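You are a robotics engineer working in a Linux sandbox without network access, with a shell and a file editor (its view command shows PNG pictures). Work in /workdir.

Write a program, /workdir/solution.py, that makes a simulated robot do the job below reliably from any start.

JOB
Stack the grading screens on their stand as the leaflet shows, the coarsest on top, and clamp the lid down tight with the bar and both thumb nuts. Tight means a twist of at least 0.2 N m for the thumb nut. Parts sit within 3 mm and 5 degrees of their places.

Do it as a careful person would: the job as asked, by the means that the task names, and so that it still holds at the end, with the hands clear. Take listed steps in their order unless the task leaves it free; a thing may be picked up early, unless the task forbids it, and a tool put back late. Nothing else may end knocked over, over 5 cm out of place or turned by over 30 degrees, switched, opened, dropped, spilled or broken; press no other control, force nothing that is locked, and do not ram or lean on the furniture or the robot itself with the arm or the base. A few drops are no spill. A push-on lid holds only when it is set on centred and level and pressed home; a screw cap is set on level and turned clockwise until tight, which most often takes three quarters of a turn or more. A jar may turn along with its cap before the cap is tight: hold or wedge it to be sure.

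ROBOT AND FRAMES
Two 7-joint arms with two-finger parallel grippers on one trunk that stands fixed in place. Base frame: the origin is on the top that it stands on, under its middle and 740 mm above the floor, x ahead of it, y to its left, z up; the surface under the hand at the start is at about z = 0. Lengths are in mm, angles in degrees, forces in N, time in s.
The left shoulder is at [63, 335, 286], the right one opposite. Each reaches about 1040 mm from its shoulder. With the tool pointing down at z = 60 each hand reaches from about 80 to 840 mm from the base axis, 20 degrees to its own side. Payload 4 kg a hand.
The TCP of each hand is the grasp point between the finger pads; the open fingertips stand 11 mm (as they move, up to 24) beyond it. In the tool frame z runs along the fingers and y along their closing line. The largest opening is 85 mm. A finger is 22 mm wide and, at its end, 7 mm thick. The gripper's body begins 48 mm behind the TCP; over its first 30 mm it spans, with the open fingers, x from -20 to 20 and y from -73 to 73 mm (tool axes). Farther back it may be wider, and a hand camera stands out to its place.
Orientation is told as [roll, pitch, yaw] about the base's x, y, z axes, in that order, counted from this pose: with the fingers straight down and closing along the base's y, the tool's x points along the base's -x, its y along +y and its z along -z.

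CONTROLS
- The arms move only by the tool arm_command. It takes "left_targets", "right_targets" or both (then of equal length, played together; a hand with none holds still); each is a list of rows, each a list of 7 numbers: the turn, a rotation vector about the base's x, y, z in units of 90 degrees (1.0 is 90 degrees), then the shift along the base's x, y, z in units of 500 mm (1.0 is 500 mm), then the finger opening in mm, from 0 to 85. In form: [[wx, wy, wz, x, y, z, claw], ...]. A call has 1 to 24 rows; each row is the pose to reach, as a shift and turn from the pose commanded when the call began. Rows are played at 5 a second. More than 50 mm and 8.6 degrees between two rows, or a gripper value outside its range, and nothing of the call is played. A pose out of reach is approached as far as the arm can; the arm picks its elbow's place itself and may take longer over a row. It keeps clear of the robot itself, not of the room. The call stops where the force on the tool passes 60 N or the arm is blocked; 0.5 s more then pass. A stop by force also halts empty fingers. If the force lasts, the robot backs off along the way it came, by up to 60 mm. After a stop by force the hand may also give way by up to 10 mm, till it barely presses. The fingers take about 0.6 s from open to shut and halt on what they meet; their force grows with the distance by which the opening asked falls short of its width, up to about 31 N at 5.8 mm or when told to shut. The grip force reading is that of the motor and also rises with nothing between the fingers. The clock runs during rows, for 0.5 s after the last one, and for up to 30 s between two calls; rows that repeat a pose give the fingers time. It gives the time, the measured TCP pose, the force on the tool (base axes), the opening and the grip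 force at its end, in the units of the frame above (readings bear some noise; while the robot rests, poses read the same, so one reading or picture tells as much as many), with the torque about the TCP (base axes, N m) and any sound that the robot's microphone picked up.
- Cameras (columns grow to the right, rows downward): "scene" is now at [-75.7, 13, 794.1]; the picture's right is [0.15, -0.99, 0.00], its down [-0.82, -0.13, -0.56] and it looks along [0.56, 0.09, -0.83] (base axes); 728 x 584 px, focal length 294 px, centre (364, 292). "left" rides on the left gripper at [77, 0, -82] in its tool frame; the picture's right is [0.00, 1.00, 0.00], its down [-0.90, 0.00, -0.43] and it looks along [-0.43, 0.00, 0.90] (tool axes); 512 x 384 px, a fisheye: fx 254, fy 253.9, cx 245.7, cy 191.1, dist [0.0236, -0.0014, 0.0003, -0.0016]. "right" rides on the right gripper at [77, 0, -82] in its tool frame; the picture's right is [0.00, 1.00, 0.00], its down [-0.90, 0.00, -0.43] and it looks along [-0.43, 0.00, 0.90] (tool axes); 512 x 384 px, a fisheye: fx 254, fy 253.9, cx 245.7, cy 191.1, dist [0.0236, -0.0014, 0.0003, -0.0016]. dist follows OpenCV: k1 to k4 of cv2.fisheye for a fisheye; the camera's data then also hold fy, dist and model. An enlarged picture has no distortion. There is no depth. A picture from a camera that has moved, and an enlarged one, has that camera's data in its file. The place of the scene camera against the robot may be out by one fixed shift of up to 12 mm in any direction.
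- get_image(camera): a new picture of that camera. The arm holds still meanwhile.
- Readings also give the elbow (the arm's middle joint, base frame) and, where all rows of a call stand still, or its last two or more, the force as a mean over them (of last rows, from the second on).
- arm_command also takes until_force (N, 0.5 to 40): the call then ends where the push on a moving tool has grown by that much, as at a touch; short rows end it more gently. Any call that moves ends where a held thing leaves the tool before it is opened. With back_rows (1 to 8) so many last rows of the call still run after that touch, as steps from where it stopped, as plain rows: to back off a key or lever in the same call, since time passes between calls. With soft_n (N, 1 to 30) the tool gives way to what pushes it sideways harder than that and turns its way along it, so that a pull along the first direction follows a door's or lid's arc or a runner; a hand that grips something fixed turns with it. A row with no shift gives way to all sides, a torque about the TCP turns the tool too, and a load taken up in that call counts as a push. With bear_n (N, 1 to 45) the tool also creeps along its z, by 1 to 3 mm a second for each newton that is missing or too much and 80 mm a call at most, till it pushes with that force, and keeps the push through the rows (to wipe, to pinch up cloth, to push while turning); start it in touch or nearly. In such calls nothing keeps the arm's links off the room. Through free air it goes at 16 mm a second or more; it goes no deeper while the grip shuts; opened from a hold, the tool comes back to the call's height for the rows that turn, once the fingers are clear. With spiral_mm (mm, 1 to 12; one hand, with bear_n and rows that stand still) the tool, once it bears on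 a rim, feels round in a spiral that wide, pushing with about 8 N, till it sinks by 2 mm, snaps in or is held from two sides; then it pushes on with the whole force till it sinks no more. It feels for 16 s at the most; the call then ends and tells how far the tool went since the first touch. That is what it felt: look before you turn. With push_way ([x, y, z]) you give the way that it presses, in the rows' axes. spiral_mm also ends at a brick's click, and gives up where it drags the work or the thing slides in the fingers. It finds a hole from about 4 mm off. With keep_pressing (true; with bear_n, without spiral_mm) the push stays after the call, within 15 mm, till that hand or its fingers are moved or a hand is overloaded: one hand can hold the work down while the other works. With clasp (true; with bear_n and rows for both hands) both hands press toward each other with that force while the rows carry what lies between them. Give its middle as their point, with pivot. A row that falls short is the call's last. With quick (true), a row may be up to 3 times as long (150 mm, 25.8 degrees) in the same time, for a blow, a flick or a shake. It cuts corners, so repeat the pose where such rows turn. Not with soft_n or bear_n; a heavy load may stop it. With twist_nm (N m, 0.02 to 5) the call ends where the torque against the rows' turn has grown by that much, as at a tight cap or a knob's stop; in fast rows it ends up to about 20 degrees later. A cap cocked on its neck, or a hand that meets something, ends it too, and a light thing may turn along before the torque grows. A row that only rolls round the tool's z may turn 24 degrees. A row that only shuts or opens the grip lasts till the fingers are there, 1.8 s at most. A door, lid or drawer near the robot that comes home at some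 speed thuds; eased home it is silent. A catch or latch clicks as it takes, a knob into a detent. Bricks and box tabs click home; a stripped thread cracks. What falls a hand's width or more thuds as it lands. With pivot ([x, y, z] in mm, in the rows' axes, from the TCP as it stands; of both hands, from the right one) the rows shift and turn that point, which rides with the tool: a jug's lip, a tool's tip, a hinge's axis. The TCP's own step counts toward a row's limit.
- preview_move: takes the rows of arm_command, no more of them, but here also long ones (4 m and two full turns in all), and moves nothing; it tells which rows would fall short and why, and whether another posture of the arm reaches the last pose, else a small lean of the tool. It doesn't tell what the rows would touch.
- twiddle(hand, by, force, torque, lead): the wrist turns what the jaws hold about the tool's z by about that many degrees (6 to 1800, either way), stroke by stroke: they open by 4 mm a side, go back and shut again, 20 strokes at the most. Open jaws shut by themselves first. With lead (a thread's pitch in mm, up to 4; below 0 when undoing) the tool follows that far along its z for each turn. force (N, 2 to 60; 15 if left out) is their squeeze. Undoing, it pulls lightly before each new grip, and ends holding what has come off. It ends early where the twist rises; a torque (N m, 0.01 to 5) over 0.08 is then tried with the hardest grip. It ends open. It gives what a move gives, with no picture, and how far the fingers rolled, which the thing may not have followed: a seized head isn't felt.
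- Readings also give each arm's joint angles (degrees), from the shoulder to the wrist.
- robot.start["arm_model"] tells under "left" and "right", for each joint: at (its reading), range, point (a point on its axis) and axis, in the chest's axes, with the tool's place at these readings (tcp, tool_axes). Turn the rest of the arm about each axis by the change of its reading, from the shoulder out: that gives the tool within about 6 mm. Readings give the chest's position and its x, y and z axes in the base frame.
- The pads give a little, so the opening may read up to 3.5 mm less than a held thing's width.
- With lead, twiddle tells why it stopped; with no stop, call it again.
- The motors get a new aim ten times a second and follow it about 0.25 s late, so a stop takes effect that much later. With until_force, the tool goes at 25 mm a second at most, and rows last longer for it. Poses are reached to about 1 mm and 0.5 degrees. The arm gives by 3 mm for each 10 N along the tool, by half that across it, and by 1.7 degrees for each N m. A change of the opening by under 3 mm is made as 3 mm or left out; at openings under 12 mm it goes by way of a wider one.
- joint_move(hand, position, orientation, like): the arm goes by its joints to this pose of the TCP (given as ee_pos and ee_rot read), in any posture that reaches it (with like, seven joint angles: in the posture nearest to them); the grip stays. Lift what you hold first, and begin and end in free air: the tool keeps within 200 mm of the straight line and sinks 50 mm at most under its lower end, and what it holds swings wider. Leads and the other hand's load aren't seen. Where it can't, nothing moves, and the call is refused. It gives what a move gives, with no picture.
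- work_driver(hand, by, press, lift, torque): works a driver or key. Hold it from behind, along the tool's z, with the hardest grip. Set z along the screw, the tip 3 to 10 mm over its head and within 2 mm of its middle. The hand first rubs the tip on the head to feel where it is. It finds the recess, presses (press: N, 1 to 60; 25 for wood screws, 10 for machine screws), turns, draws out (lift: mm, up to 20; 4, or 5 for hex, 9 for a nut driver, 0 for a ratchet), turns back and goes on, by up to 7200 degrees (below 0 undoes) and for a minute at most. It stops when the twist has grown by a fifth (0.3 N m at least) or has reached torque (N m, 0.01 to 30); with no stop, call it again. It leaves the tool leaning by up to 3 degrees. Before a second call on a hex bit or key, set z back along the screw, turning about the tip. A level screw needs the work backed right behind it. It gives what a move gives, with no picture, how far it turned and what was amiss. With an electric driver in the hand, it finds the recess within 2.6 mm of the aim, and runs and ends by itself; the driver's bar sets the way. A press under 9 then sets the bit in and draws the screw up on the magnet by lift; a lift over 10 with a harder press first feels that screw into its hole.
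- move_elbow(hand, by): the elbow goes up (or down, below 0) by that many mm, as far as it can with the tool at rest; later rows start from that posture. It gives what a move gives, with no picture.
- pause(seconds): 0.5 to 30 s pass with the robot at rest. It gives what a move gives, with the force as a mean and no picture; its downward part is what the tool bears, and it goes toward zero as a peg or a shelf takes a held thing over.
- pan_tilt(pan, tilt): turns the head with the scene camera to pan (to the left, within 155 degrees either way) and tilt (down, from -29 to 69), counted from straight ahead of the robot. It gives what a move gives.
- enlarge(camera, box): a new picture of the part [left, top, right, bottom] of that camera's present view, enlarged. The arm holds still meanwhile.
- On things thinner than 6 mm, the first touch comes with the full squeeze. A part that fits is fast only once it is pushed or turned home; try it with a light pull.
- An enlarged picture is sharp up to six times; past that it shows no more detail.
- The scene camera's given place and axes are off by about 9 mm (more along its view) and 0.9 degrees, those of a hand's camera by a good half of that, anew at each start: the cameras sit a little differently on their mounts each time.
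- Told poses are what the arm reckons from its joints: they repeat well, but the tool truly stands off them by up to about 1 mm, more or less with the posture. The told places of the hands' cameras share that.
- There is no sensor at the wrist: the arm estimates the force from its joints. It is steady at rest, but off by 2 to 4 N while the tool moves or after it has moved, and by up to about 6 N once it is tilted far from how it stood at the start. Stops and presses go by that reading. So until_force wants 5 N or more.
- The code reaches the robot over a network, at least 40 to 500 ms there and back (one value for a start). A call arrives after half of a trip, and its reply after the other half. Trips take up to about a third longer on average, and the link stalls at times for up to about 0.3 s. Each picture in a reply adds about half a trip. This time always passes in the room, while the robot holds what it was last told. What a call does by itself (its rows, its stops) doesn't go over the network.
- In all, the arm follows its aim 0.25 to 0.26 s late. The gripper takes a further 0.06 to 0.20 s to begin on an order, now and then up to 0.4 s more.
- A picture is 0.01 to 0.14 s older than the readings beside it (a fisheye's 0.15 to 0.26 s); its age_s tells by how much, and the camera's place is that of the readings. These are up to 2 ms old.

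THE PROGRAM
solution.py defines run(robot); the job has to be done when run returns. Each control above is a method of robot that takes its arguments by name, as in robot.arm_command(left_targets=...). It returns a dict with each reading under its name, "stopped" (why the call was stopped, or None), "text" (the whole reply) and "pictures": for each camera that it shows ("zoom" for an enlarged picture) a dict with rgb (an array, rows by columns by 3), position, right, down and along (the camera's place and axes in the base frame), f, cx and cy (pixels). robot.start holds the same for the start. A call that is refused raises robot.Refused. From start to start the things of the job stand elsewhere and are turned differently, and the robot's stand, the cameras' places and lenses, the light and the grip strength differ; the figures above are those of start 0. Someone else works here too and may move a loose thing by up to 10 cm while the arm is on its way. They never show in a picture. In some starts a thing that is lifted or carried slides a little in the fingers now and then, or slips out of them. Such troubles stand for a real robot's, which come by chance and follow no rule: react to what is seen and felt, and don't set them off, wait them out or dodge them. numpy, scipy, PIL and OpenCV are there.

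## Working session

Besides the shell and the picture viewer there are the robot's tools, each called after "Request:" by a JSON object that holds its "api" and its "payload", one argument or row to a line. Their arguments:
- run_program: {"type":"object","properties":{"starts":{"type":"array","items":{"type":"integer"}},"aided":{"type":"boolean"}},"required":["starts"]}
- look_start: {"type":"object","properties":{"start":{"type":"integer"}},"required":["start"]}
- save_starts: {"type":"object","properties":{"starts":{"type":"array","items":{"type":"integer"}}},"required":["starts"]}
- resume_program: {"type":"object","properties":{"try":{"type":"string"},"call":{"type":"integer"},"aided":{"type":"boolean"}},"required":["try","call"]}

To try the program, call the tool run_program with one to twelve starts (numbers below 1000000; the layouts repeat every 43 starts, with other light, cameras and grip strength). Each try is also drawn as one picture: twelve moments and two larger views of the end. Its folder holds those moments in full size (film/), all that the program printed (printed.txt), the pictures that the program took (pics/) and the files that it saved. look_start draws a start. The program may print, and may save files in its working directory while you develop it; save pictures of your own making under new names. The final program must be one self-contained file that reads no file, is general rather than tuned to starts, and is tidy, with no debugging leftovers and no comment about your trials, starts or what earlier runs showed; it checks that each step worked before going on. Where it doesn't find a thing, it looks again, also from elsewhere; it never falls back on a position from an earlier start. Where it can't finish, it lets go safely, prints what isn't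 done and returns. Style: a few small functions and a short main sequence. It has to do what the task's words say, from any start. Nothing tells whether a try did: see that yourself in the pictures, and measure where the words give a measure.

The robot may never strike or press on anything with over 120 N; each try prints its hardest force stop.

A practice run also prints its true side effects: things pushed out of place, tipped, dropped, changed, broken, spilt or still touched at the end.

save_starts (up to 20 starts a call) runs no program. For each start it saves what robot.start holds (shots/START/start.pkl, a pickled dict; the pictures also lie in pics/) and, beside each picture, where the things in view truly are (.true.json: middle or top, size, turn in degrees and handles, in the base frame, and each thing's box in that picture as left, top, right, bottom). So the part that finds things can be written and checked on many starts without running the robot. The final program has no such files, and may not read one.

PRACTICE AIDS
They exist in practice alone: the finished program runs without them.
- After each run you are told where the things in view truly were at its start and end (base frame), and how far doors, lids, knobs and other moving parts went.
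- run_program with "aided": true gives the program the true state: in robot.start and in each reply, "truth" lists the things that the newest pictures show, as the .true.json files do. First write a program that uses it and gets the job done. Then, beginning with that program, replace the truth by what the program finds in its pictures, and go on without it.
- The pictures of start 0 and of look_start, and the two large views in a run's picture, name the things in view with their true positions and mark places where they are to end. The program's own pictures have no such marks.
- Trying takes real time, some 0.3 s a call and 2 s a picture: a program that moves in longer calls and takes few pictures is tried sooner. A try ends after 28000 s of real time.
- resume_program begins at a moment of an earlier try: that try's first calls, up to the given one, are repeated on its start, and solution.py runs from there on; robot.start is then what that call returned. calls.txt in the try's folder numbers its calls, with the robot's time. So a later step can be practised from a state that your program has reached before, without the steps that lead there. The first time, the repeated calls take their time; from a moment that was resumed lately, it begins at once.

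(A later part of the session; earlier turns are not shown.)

View /tmp/m.png

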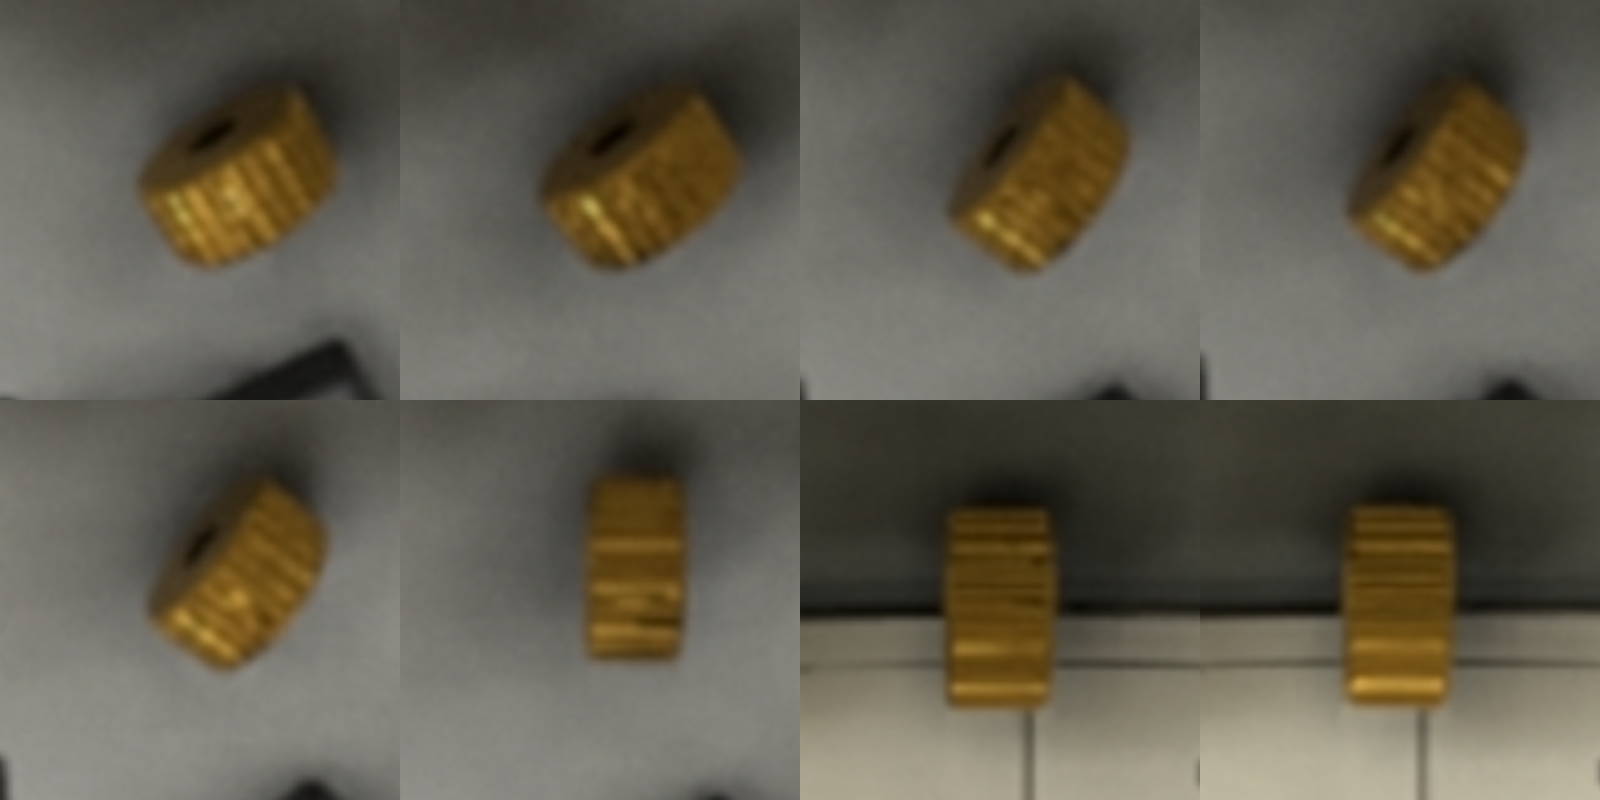

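```bash
cd /workdir; wc src/*.py; cat src/a_head.py src/b_parts.py src/c_view.py
```

```text
   91   470  3209 src/a_head.py
   81   738  4714 src/b_parts.py
  158   979  8183 src/c_view.py
   71   512  3734 src/d_fit.py
  182  1026  8727 src/e_arm.py
  146   955  7728 src/f_bench.py
  180  1305  9547 src/g_motion.py
  287  1693 14749 src/h_job.py
   66   221  2328 src/z_debug.py
 1262  7899 62919 total
"""Stack the grading screens on their stand and clamp the lid down with the bar and both nuts.

Poses are 4 x 4 matrices in the base frame, in mm and degrees. A part's frame lies under its
middle with x along its tab or its length; the stand's x points to its front. A hand's frame lies
at the TCP with z up the gripper and x away from the camera, as the robot's [roll, pitch, yaw] has it.
"""
import itertools
from collections import namedtuple

import cv2
import numpy as np
from scipy.optimize import least_squares
from scipy.spatial.distance import cdist
from scipy.spatial.transform import Rotation

inv, norm = np.linalg.inv, np.linalg.norm


class Mishap(Exception):
    """A step went wrong; it may be tried again."""


class Slip(Mishap):
    """The hand lost what it held."""


# ---------------------------------------------------------------- geometry

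def pose(x=0.0, y=0.0, z=0.0, yaw=0.0, pitch=0.0, roll=0.0):
    """A pose, or a stack of poses where arrays are given."""
    values = np.stack(np.broadcast_arrays(x, y, z, roll, pitch, yaw), -1)
    matrix = np.tile(np.eye(4), values.shape[:-1] + (1, 1))
    matrix[..., :3, :3] = Rotation.from_euler("xyz", values[..., 3:], degrees=True).as_matrix()
    matrix[..., :3, 3] = values[..., :3]
    return matrix


def raised(frame, by):
    return pose(z=by) @ frame


def place(frame, points):
    """Points of a frame in the base frame."""
    return np.asarray(points, float) @ frame[:3, :3].T + frame[:3, 3]


def turned(frames, edge):
    """An outline's points and tangents in the base frame, for one pose or a stack of them."""
    axes = np.swapaxes(frames[..., :3, :3], -1, -2)
    return np.concatenate([edge[:, :3] @ axes + frames[..., None, :3, 3], edge[:, 3:] @ axes], -1)


def heading(frame):
    return np.degrees(np.arctan2(frame[1, 0], frame[0, 0]))


def turn_between(a, b):
    """Rotation vector, in degrees about the base's axes, that takes frame a to frame b."""
    return Rotation.from_matrix(b[:3, :3] @ a[:3, :3].T).as_rotvec(degrees=True)


def apart(a, b):
    """Level distance between two frames."""
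    return norm(a[:2, 3] - b[:2, 3])


def mesh(half, step):
    """Points of a level square grid."""
    steps = np.arange(-half, half + 1, step)
    return np.array([(x, y, 0) for x in steps for y in steps], float)


def circle(radius, z, count, x=0.0, y=0.0):
    """Points of a level circle, each with its tangent."""
    angle = (np.arange(count) + 0.5) * 2 * np.pi / count
    cos, sin, zero = np.cos(angle), np.sin(angle), np.zeros(count)
    return np.c_[x + radius * cos, y + radius * sin, zero + z, -sin, cos, zero]


def line(start, end, count):
    """Points of a straight edge, each with its tangent."""
    way = np.subtract(end, start)
    return np.c_[np.linspace(start, end, count), np.tile(way / norm(way), (count, 1))]


def rectangle(half_x, half_y, z, corner, step):
    """The straight parts of a level rectangle's sides."""
    x, y = half_x - corner, half_y - corner
    return np.vstack([line((-x, s * half_y, z), (x, s * half_y, z), int(2 * x / step) + 2) for s in (-1, 1)]
                     + [line((s * half_x, -y, z), (s * half_x, y, z), int(2 * y / step) + 2) for s in (-1, 1)])


# ---------------------------------------------------------------- the things of the job

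ROD, STUD_TOP, PLATE, LEVEL = 74, 196, 16, 26  # rods' offset, their top, the seat's height, the rise per screen

# rim: edges by which a thing is found; paint: points that show its colour; outline: edges that its pose is
# fitted to; bulk: upright blocks (x, y, half length, half width, rounding, top); turns: yaws at which it is the same
Shape = namedtuple("Shape", "rim paint outline bulk turns")

TAB = np.vstack([line((60, side, 21), (83, side, 21), 8) for side in (-10, 10)] + [line((86.5, -7, 21), (86.5, 7, 21), 5)])
RING = Shape(circle(51, 32, 90), circle(50, 32, 48),
             np.vstack([circle(52.3, 31.5, 60), circle(45.3, 3, 60), TAB]),
             [(0, 0, 0, 0, 52, 32), (69, 0, 18, 10, 0, 21)], [0])
LID = Shape(np.vstack([circle(22, 24, 40), circle(52, 10, 40)]), circle(16, 24, 24),
            np.vstack([circle(21.8, 24, 40), circle(52, 10, 60)]),
            [(0, 0, 0, 0, 52, 11), (0, 0, 0, 0, 22, 24)], range(0, 360, 15))
BAR = Shape(rectangle(89, 14, 14, 5, 3), rectangle(84, 8, 14, 0, 6),
            np.vstack([rectangle(89, 14, 14, 7, 5), circle(5, 14, 20, -ROD), circle(5, 14, 20, ROD)]),
            [(0, 0, 89, 14, 0, 14)], [0, 180])
BAR_ON_EDGE = Shape(rectangle(89, 7, 28, 3, 3), rectangle(84, 3, 28, 0, 6), rectangle(89, 7, 28, 3, 5),
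                    [(0, 0, 89, 7, 0, 28)], [0, 180])
NUT = Shape(circle(13.5, 14, 32), circle(9.5, 14, 24), np.vstack([circle(13, 14, 32), circle(4, 14, 24)]),
            [(0, 0, 0, 0, 14, 14)], range(0, 360, 15))
PLATE_EDGE = rectangle(65.2, 95.2, 13.5, 8, 12)
STAND = Shape(np.vstack([rectangle(65, 95, 16, 5, 5), circle(53, 19, 40)]), rectangle(58, 66, 16, 0, 8),
              np.vstack([PLATE_EDGE] + [circle(3.75, 17.2, 16, x, y) for x in (-52, 52) for y in (-82, 82)]
                        + [circle(2.9, STUD_TOP, 16, 0, y) for y in (-ROD, ROD)]),
              [(0, 0, 65, 95, 0, 19), (0, -ROD, 0, 0, 7, STUD_TOP), (0, ROD, 0, 0, 7, STUD_TOP)], [0, 180])

# Ranges of hue, saturation and brightness, with the bench as white; the surer colours come first.
Part = namedtuple("Part", "shape hue saturation brightness")
ANY_HUE = (-60, 300)
PARTS = {
    "stand": Part(STAND, ANY_HUE, (0, 0.2), (0.25, 0.8)),
    "blue screen": Part(RING, (200, 240), (0.2, 1), (0.15, 9)),
    "green screen": Part(RING, (105, 155), (0.18, 1), (0.15, 9)),
    "yellow screen": Part(RING, (36, 55), (0.3, 1), (0.2, 9)),
    "red screen": Part(RING, (-15, 15), (0.22, 1), (0.2, 9)),
    "bar": Part(BAR, (22, 36), (0.27, 1), (0.35, 9)),
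    "lid": Part(LID, ANY_HUE, (0, 1), (0, 0.5)),
    "pan": Part(RING, ANY_HUE, (0, 0.22), (0.35, 9)),
    "nut": Part(NUT, (33, 70), (0.25, 1), (0.4, 9)),
}
TOPPLED = {"bar": BAR_ON_EDGE}  # how a part may land when it falls

# The leaflet's steps: each part and its seat on the stand, tabs to the front.
STEPS = [(name, pose(z=PLATE + level * LEVEL)) for level, name in enumerate(
    ["pan", "blue screen", "green screen", "yellow screen", "red screen", "lid"])]
STEPS += [("bar", pose(z=170, yaw=90)), ("nut", pose(y=-ROD, z=184)), ("nut", pose(y=ROD, z=184))]

# frame: the hand in the part's frame; exact: fit to set the part on the stand, not only to shift it on the bench
Grip = namedtuple("Grip", "frame width exact cost")


def finger_reach(opening):
    """How far the fingertips stand beyond the TCP."""
    return 24 - 13 * (opening / 85) ** 2.2


def grip(x, tip, width, lean, exact, cost=0, yaw=0, around=0):
    """A grip whose lowest fingertip corner is at height tip."""
    tip += 11 * abs(np.sin(np.radians(lean)))
    frame = pose(yaw=around) @ pose(x, 0, tip, yaw, lean) @ pose(z=finger_reach(width))
    return Grip(frame, width, exact, cost + 0.4 * abs(lean))


def grips(shape):
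    leans = (0, 10, -10, 20, -20, 30, -30, 40, -40)
    if shape is RING:
        return ([grip(71 - 0.27 * min(lean, 0), 4, 20, lean, -20 <= lean <= 30) for lean in leans if lean >= -30]
                + [grip(71 + 0.27 * max(lean, 0), 4, 20, lean, False, 3, 180) for lean in leans if lean <= 30]
                + [grip(50, 14, 3.5, lean, False, 8, yaw, around)
                   for lean in leans[:5] for yaw in (90, -90) for around in range(45, 316, 45)])
    if shape is BAR:
        return [grip(x, 2.5, 28, lean, x == 0 and abs(lean) <= 20, 0.15 * abs(x)) for lean in leans for x in (0, -45, 45)]
    if shape is BAR_ON_EDGE:
        return [grip(0, 19, 20, lean, False) for lean in leans]
    if shape is LID:
        return [grip(-4 * np.tan(np.radians(lean)), 13, 44, lean, -10 <= lean <= 30) for lean in leans]
    return [grip(-4 * np.tan(np.radians(lean)), 2.5, 27.5, lean, lean == 0) for lean in leans]


# ---------------------------------------------------------------- seeing

def told_camera(picture):
    camera, axes = pose(*picture["position"]), np.column_stack([picture[axis] for axis in ("right", "down", "along")])
    camera[:3, :3] = Rotation.from_matrix(axes).as_matrix()
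    return camera


class View:
    """A picture with its camera's pose; a hand's picture also knows where that hand's fingers are."""

    def __init__(self, picture, hand=None, mount=None, opening=0.0):
        self.picture, self.hand, self.opening = picture, hand, opening
        self.camera = told_camera(picture) if hand is None else hand @ mount
        self.rgb = cv2.GaussianBlur(np.asarray(picture["rgb"], np.float32), (0, 0), 0.6)

    def balance(self, bench):
        """Scale the colours so that these points, most of them bare bench, are white."""
        shown = self.colours(self.project(bench[None]))[0][self.sees(bench)]
        if len(shown) < 30:
            shown = self.rgb.reshape(-1, 3)
        self.rgb /= np.median(shown, axis=0)
        return self

    def project(self, points):
        lens = self.picture
        x, y, z = np.moveaxis(place(inv(self.camera), points), -1, 0)
        if lens.get("model") == "fisheye":
            radius = np.hypot(x, y) + 1e-9
            angle = np.minimum(np.arctan2(radius, z), 1.5)
            scale = angle * np.polyval([*lens["dist"][::-1], 1], angle ** 2) / radius
        else:
            scale = 1 / np.maximum(z, 1e-3)
        return np.stack([lens["f"] * x * scale + lens["cx"], lens.get("fy", lens["f"]) * y * scale + lens["cy"]], -1)

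    def project_edge(self, edge):
        """An outline's pixels and its directions there."""
        pixels = self.project(edge[..., :3])
        along = self.project(edge[..., :3] + 0.1 * edge[..., 3:]) - pixels
        return pixels, along / (norm(along, axis=-1, keepdims=True) + 1e-9)

    def colours(self, pixels):
        return cv2.remap(self.rgb, pixels.astype(np.float32), None, cv2.INTER_LINEAR, borderMode=cv2.BORDER_REPLICATE)

    def sees(self, points, posts=()):
        """Which points lie in the picture, neither behind the camera's own gripper nor behind a post."""
        pixels, (height, width) = self.project(points), self.rgb.shape[:2]
        seen = np.all((pixels > 2) & (pixels < [width - 3, height - 3]), axis=-1)
        if self.hand is not None:
            eye, local = place(inv(self.hand), self.camera[:3, 3]), place(inv(self.hand), points)
            seen &= norm(pixels - [self.picture["cx"], self.picture["cy"]], axis=-1) < 1.08 * self.picture["f"]
            for face in (-11, -4, 4, 11):
                share = (face - eye[0]) / np.maximum(local[..., 0] - eye[0], 1e-6)
                _, y, z = np.moveaxis(eye + (local - eye) * share[..., None], -1, 0)
                aside, above = np.abs(y) - self.opening / 2, z + finger_reach(self.opening) + 2
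                finger = (above > 0) & (aside > -1.5) & (aside < np.maximum(10, above - 10))
                seen &= ~((share < 1) & (finger | (z > 44)))
        sight = self.camera[:3, 3] - points
        for x, y, radius, top in posts:
            to_post = [x, y] - points[..., :2]
            share = (to_post * sight[..., :2]).sum(-1) / (sight[..., :2] ** 2 + 1e-9).sum(-1)
            share = np.clip(share, 0, np.minimum((top - points[..., 2]) / sight[..., 2], 1))
            seen &= (norm(to_post - sight[..., :2] * share[..., None], axis=-1) > radius) | (share < 0)
        return seen


class Plan:
    """A square of the bench as seen from straight above, rebuilt from one view."""

    def __init__(self, view, frame, half, cell, posts=()):
        self.view, self.frame, self.cell, self.posts = view, frame, cell, posts
        self.steps = np.arange(-half, half + cell / 2, cell)
        self.layers = {}

    def layer(self, z):
        """Colours, edge directions (as doubled angles) and visibility at a height."""
        if z not in self.layers:
            x, y = np.meshgrid(self.steps, self.steps)
            points = place(self.frame, np.dstack([x, y, np.full_like(x, z)]))
            rgb, seen = self.view.colours(self.view.project(points)), self.view.sees(points, self.posts)
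            smooth = cv2.GaussianBlur(np.sqrt(rgb), (0, 0), 0.6)
            slope = cv2.Sobel(smooth, -1, 1, 0) + 1j * cv2.Sobel(smooth, -1, 0, 1)
            edges = (slope ** 2).sum(2) / ((np.abs(slope) ** 2).sum(2) + 0.03)
            self.layers[z] = rgb, edges * seen, seen
        return self.layers[z]

    def total(self, layer, points, weights):
        """For every cell, the weighted sum of a layer over points set off from that cell."""
        cells = np.rint(points[:, 1::-1] / self.cell).astype(int)
        reach = np.abs(cells).max()
        kernel = np.zeros((2 * reach + 1,) * 2, np.float32)
        np.add.at(kernel, tuple((cells + reach).T), weights)
        return cv2.filter2D(layer.astype(np.float32), -1, kernel, borderType=cv2.BORDER_CONSTANT)

    def rim_match(self, rim):
        """For every cell, how well the edges there follow a rim."""
        score = 0
        for z in set(rim[:, 2]):
            level, edges = rim[rim[:, 2] == z], self.layer(z)[1]
            across = -(level[:, 3] + 1j * level[:, 4]) ** 2
            score = score + self.total(edges.real, level, across.real) + self.total(edges.imag, level, across.imag)
        return np.maximum(score / len(rim), 0)

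    def candidates(self, part, count):
        """The best places for a part, as (score, pose)."""
        shape = part.shape
        rgb, _, seen = self.layer(shape.paint[0, 2])
        paint, scores = painted(part, rgb) & seen, []
        if shape is NUT:  # brass turns white where it mirrors a lamp
            around = cv2.morphologyEx(rgb[..., 0], cv2.MORPH_OPEN, np.ones((int(40 / self.cell),) * 2))
            paint |= seen & (rgb[..., 0] > 1.2 * around) & (rgb[..., 0] > 1.1)
        yaws = range(0, 180, 6) if len(shape.turns) == 2 else [0]
        for yaw in yaws:
            points, rim = turned(pose(yaw=yaw), shape.paint), turned(pose(yaw=yaw), shape.rim)
            share, visible = (self.total(layer, points, 1 / len(points)) for layer in (paint, seen))
            if shape is NUT:
                share -= self.total(paint, circle(25, 0, 32), 1 / 32)
            scores.append(share * self.rim_match(rim) / np.maximum(visible, 0.6) ** 1.7)
        best, found = np.max(scores, axis=0), []
        for _ in range(count):
            row, column = np.unravel_index(best.argmax(), best.shape)
            yaw = yaws[np.argmax([score[row, column] for score in scores])]
            where = self.frame @ pose(self.steps[column], self.steps[row], 0, yaw)
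            found.append((float(best[row, column]), turn_to_tab(self.view, part, where) if shape is RING else where))
            cv2.circle(best, (int(column), int(row)), int(24 / self.cell), 0, -1)
        return found


def painted(part, rgb):
    """Where a picture shows the part's colour."""
    hsv = cv2.cvtColor(rgb, cv2.COLOR_RGB2HSV)
    hsv[..., 0] = (hsv[..., 0] + 60) % 360 - 60
    return cv2.inRange(hsv, *np.array(part[1:], float).T.copy()) > 0


def shows_colour(view, part, where):
    """Whether a view shows the part's colour at that pose."""
    points = place(where, part.shape.paint[:, :3])
    seen = view.sees(points)
    return painted(part, view.colours(view.project(points[None])))[0, seen].sum() > 0.5 * seen.sum()


def contrast(view, edges, gap):
    """For each of several outlines, how clearly the colours differ gap pixels to either side of it."""
    pixels, along = view.project_edge(edges)
    across = gap * along[..., ::-1] * [1, -1]
    step = ((view.colours(pixels + across) ** 0.5 - view.colours(pixels - across) ** 0.5) ** 2).sum(-1)
    return step / (step + 0.01)


def turn_to_tab(view, part, ring):
    """A ring's pose, turned to where its tab shows."""
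    frames = ring @ pose(yaw=np.arange(0, 360, 2))
    edges, faces = turned(frames, TAB), turned(frames, TAB * [0.96, 0.7, 1, 1, 1, 1])[..., :3]
    score = contrast(view, edges, 1.5) * view.sees(edges[..., :3]) * painted(part, view.colours(view.project(faces)))
    return frames[score.mean(1).argmax()]
```

```bash
cd /workdir; cat src/d_fit.py src/e_arm.py
```

```text
def trace(view, edge, reach):
    """The picture's edges within reach (pixels) of an outline: their pixels, normals and weights."""
    pixels, along = view.project_edge(edge)
    normal = along[:, ::-1] * [1, -1]
    offsets = np.arange(-reach - 1, reach + 1.25, 0.5)
    grid = pixels[:, None] + offsets[:, None] * normal[:, None]
    profile = np.mean([view.colours(grid + k * along[:, None]) for k in (-1, 0, 1)], axis=0) ** 0.5
    slope = norm(profile[:, 2:] - profile[:, :-2], axis=2)
    before, peak, after = slope[:, :-2], slope[:, 1:-1], slope[:, 2:]
    strength = np.where((peak >= before) & (peak >= after), peak, 0)
    best = np.arange(len(edge)), (np.sqrt(strength) * np.exp(-0.5 * (offsets[2:-2] / reach) ** 2)).argmax(1)
    shift = offsets[2:-2][best[1]] + 0.25 * ((after - before) / np.maximum(2 * peak - before - after, 1e-6))[best]
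    weight = (strength[best] ** 2 + 1e-9) / (strength[best] ** 2 + 0.015 ** 2)
    return pixels + np.clip(shift, -reach, reach)[:, None] * normal, normal, weight * view.sees(edge[:, :3])


def damped(misses, scale):
    """Misses shrunk so that large ones count for little."""
    return np.sign(misses) * scale * np.sqrt(np.log1p((misses / scale) ** 2))


def fit(sights, start, spread, reaches):
    """The parameters for which sights(parameters), a list of (view, outline), follows the pictures' edges.

    Also gives the share of the outlines' visible points that then lie on an edge.
    """
    x = start / spread
    for reach in reaches:
        traces = [trace(view, edge, reach) for view, edge in sights(x * spread)]
        weights = np.concatenate([weight for _, _, weight in traces])

        def misses(x):
            return np.concatenate([((view.project(edge[:, :3]) - pixels) * normal).sum(1)
                                   for (view, edge), (pixels, normal, _) in zip(sights(x * spread), traces)])

        x = least_squares(lambda x: np.r_[damped(misses(x) * weights, reach / 4), 0.5 * x], x, max_nfev=12).x
    return x * spread, float(np.sum(weights * (np.abs(misses(x)) < 1)) / max(np.count_nonzero(weights), 20))


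def fit_pose(view, outline, guess, spread, pivot=np.eye(4)):
    """A part's pose near a guess, and how well its outline shows there.

    spread is how far it may be off (x, y, z, yaw, pitch, roll) about a pivot in the part's frame.
    """
    def posed(x):
        return guess @ pivot @ pose(*np.transpose(x)) @ inv(pivot)

    spread, pool, random = np.maximum(spread, 1e-3), np.zeros((1, 6)), np.random.default_rng(0)
    for scale, gap in ((1, 3), (0.4, 2), (0.2, 1.5), (0.08, 1)):
        trials = np.vstack([pool, random.choice(pool, 900) + scale * spread * random.normal(size=(900, 6))])
        edges = turned(posed(trials), outline)
        seen = view.sees(edges[len(pool) - 1, :, :3])
        score = (contrast(view, edges, gap) * seen).sum(1) / max(seen.sum(), 1) - 0.003 * ((trials / spread) ** 2).sum(1)
        pool = trials[np.argsort(score)[-30:]]
    x, support = fit(lambda x: [(view, turned(posed(x), outline))], pool[-1], spread, (2.5, 2, 1.5))
    return posed(x), support


def fit_mount(views, mount, stand):
    """How a camera truly sits on its hand, and where the stand is, from several views of the stand."""
    def sights(x, outline):
        for view in views:
            view.camera = view.hand @ mount @ pose(*x[:6])
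        return [(view, turned(stand @ pose(*x[6:]), outline)) for view in views]

    spread = np.array([5, 5, 5, 0.6, 0.6, 0.6, 8, 8, 1, 3, 0.1, 0.1])
    x, _ = fit(lambda x: sights(x, PLATE_EDGE), np.zeros(12), spread, (14, 8, 4))
    x, support = fit(lambda x: sights(x, STAND.outline), x, spread, (3, 2, 1.5))
    return mount @ pose(*x[:6]), stand @ pose(*x[6:]), support


# ---------------------------------------------------------------- keeping clear

def blocks(frame, bulk):
    """Upright blocks in the base frame, as rows of x, y, yaw, half length, half width, rounding, top."""
    return [(*place(frame, (x, y, 0))[:2], np.radians(heading(frame)), half_x, half_y, rounding, top + frame[2, 3])
            for x, y, half_x, half_y, rounding, top in bulk]


def distances(points, obstacles):
    """How far each point is from the nearest block."""
    x, y, yaw, half_x, half_y, rounding, top = np.transpose(obstacles)
    local = (points[..., :1] - x + 1j * (points[..., 1:2] - y)) * np.exp(-1j * yaw)

    def outside(a, b):
        return np.hypot(np.maximum(a, 0), np.maximum(b, 0)) + np.minimum(np.maximum(a, b), 0)

    beside = outside(np.abs(local.real) - half_x, np.abs(local.imag) - half_y) - rounding
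    return outside(beside, points[..., 2:3] - top).min(-1)


def clearance(balls, obstacles):
    """The least gap between balls (x, y, z, radius) and blocks."""
    return (distances(balls, obstacles) - balls[:, 3]).min()


def gap_between(balls, others):
    return (cdist(balls[:, :3], others[:, :3]) - balls[:, 3:] - others[:, 3]).min()


def hand_balls(hand, opening):
    """Balls that fill the gripper, its camera and the wrist."""
    half, tip = opening / 2, -finger_reach(opening)
    finger = [(x, half + 3.5, tip + z, 5) for x in (-6.5, 6.5) for z in (4, 13, 22)]
    side = finger + [(0, half + 11, tip + 37, 15), (0, half / 2 + 30, 40, 20), (0, half / 6 + 43, 67, 23), (-50, 22, 148, 30)]
    balls = np.array(side + [(x, -y, z, radius) for x, y, z, radius in side]
                     + [(0, 0, 80, 34), (-76, 0, 97, 24), (-40, 0, 100, 28), (30, 0, 100, 28)]
                     + [(0, 0, z, 46) for z in range(140, 320, 40)], float)
    return np.c_[place(hand, balls[:, :3]), balls[:, 3]]


def part_balls(frame, shape):
    """Small balls round a part's lower edge."""
    return np.c_[place(frame, shape.outline[::3, :3] * [1, 1, 0] + [0, 0, 3]), np.full(len(shape.outline[::3]), 3)]


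# ---------------------------------------------------------------- an arm

# What a hand holds: the thing, its pose in the hand and the width that the fingers felt
Load = namedtuple("Load", "thing held width")


class Arm:
    """One arm: its kinematics, its moves and its camera."""

    LOW, HIGH = np.array([-172, -100, -170, 14, -170, 6, -173]), np.array([172, 120, 170, 143, 170, 115, 173])

    def __init__(self, robot, side):
        self.robot, self.side, self.reading = robot, side, robot.start
        self.model = {key: np.array(value, float) for key, value in robot.start["arm_model"][side].items()}
        self.chest = np.array(robot.start["chest position"], float)
        self.shoulder = self.model["point"][1] + self.chest
        self.aim, self.claw = self.hand, 85.0  # the pose and the opening last commanded
        self.mount = inv(self.hand) @ told_camera(robot.start["pictures"][side])
        self.stand = None  # the stand's pose as this arm measures it
        self.load = None

    def read(self, key):
        return np.array(self.reading[f"{self.side}_{key}"], float)

    @property
    def hand(self):
        return pose(*self.read("ee_pos"), *self.read("ee_rot")[::-1])

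    @property
    def joints(self):
        return self.read("joint angles")

    def forward(self, joints):
        """The hand's pose, and a point and the axis of each joint."""
        model, turn, shift, points, axes = self.model, np.eye(3), self.chest, [], []
        for point, axis, angle in zip(model["point"], model["axis"], np.radians(joints - model["at"])):
            points.append(turn @ point + shift)
            axes.append(turn @ axis)
            turn = turn @ cv2.Rodrigues(axis * angle)[0]
            shift = points[-1] - turn @ point
        hand = np.eye(4)
        hand[:3, :3], hand[:3, 3] = turn @ model["tool_axes"].T * [-1, 1, -1], turn @ model["tcp"] + shift
        return hand, np.array(points), np.array(axes)

    def solve(self, goal):
        """Joint angles for a pose with the elbow straight up, or None."""
        x, y, z = place(goal, (0, 0, 309.5)) - self.shoulder
        if not 245 < norm([x, y, z]) < 735:
            return None
        joints = np.array([self.model["axis"][0, 2] * np.degrees(np.arctan2(y, x)), 30, 0, 90, 0, 60, 0])
        hand, _, axes = self.forward(joints)
        joints[6] = turn_between(hand, goal) @ axes[6]
        free = [0, 1, 3, 4, 5, 6]
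        for _ in range(25):
            hand, points, axes = self.forward(joints)
            error = np.r_[(goal - hand)[:3, 3] / 300, np.radians(turn_between(hand, goal))]
            if np.abs(error).max() < 5e-4:
                joints = (joints + 180) % 360 - 180
                return joints if self.margin(joints) > 0 else None
            jacobian = np.c_[np.cross(axes, hand[:3, 3] - points) / 300, axes].T[:, free]
            step = np.linalg.solve(jacobian.T @ jacobian + 1e-4 * np.eye(6), jacobian.T @ error)
            joints[free] += np.degrees(step * min(1, 0.5 / np.abs(step).max()))
        return None

    def margin(self, joints):
        """Degrees left to the nearest joint limit or stretched joint."""
        return min((joints - self.LOW).min(), (self.HIGH - joints).min())

    def link_balls(self, points):
        """Balls that fill the upper arm and the forearm."""
        upper, fore = np.linspace(points[1], points[3], 9)[4:], np.linspace(points[3], points[5], 8)[1:]
        return np.vstack([np.c_[upper, np.full(5, 55)], np.c_[fore, np.full(7, 48)]])

    def balls(self, joints):
        """Balls that fill the arm, its hand and what that holds."""
        hand, points, _ = self.forward(joints)
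        held = [part_balls(hand @ self.load.held, self.load.thing.shape)] if self.load else []
        return np.vstack([self.link_balls(points), hand_balls(hand, float(self.read("gripper_width"))), *held])

    def call(self, control, aim=None, **arguments):
        """Use one of the robot's controls, which is to end at aim; gives why it stopped, or None."""
        try:
            self.reading = getattr(self.robot, control)(**arguments)
        except self.robot.Refused as refusal:
            raise Mishap(f"{control} was refused: {refusal}") from refusal
        stopped = self.reading["stopped"]
        self.aim = self.hand if stopped or aim is None or norm((aim - self.hand)[:3, 3]) > 5 else aim
        if self.load and (self.read("gripper_width") < self.load.width - 2.5 or "left the tool" in str(stopped)):
            raise Slip(f"the {self.load.thing.name} slipped out of the fingers")
        return stopped

    def swing(self, goal, joints):
        """Go to a pose by the joints."""
        angles = Rotation.from_matrix(goal[:3, :3]).as_euler("xyz", degrees=True)
        stopped = self.call("joint_move", goal, hand=self.side, position=goal[:3, 3].tolist(),
                            orientation=angles.tolist(), like=joints.tolist())
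        if stopped:
            raise Mishap(stopped)

    def slide(self, goal, step=20, **options):
        """Go straight to a pose, step mm a row; gives why it stopped, or None."""
        shift, turn = (goal - self.aim)[:3, 3], turn_between(self.aim, goal)
        count = int(np.clip(np.ceil(max(norm(shift) / step, norm(turn) / 4)), 1, 24))
        rows = [[*(turn * share / 90).tolist(), *(shift * share / 500).tolist(), self.claw]
                for share in np.arange(1, count + 1) / count]
        return self.call("arm_command", goal, **{f"{self.side}_targets": rows}, **options)

    def rise(self, by, step=20):
        return self.slide(raised(self.aim, by), step)

    def stay(self, aim, **options):
        rows = [[0, 0, 0, 0, 0, 0, self.claw]] * 2
        return self.call("arm_command", aim, **{f"{self.side}_targets": rows}, **options)

    def jaws(self, opening):
        self.load = None
        if opening != self.claw:
            self.claw = float(opening)
            self.stay(self.aim)

    def twist(self, by, torque):
        """Turn the nut between the fingers clockwise and let go of it; gives whether it bore that torque."""
        self.load = None
        stopped = self.call("twiddle", hand=self.side, by=by, force=15, torque=torque, lead=1.25)
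        log("twiddle", stopped, self.reading.get("fingers rolled"), show(self.hand), self.joints)
        self.claw = 48.0
        self.stay(None)
        return "rose to the torque" in str(stopped)

    def look(self):
        self.call("pause", self.aim, seconds=0.5)
        return self.view(self.robot.get_image(camera=self.side))

    def view(self, reply):
        return View(reply["pictures"][self.side], self.hand, self.mount, float(self.read("gripper_width")))
```

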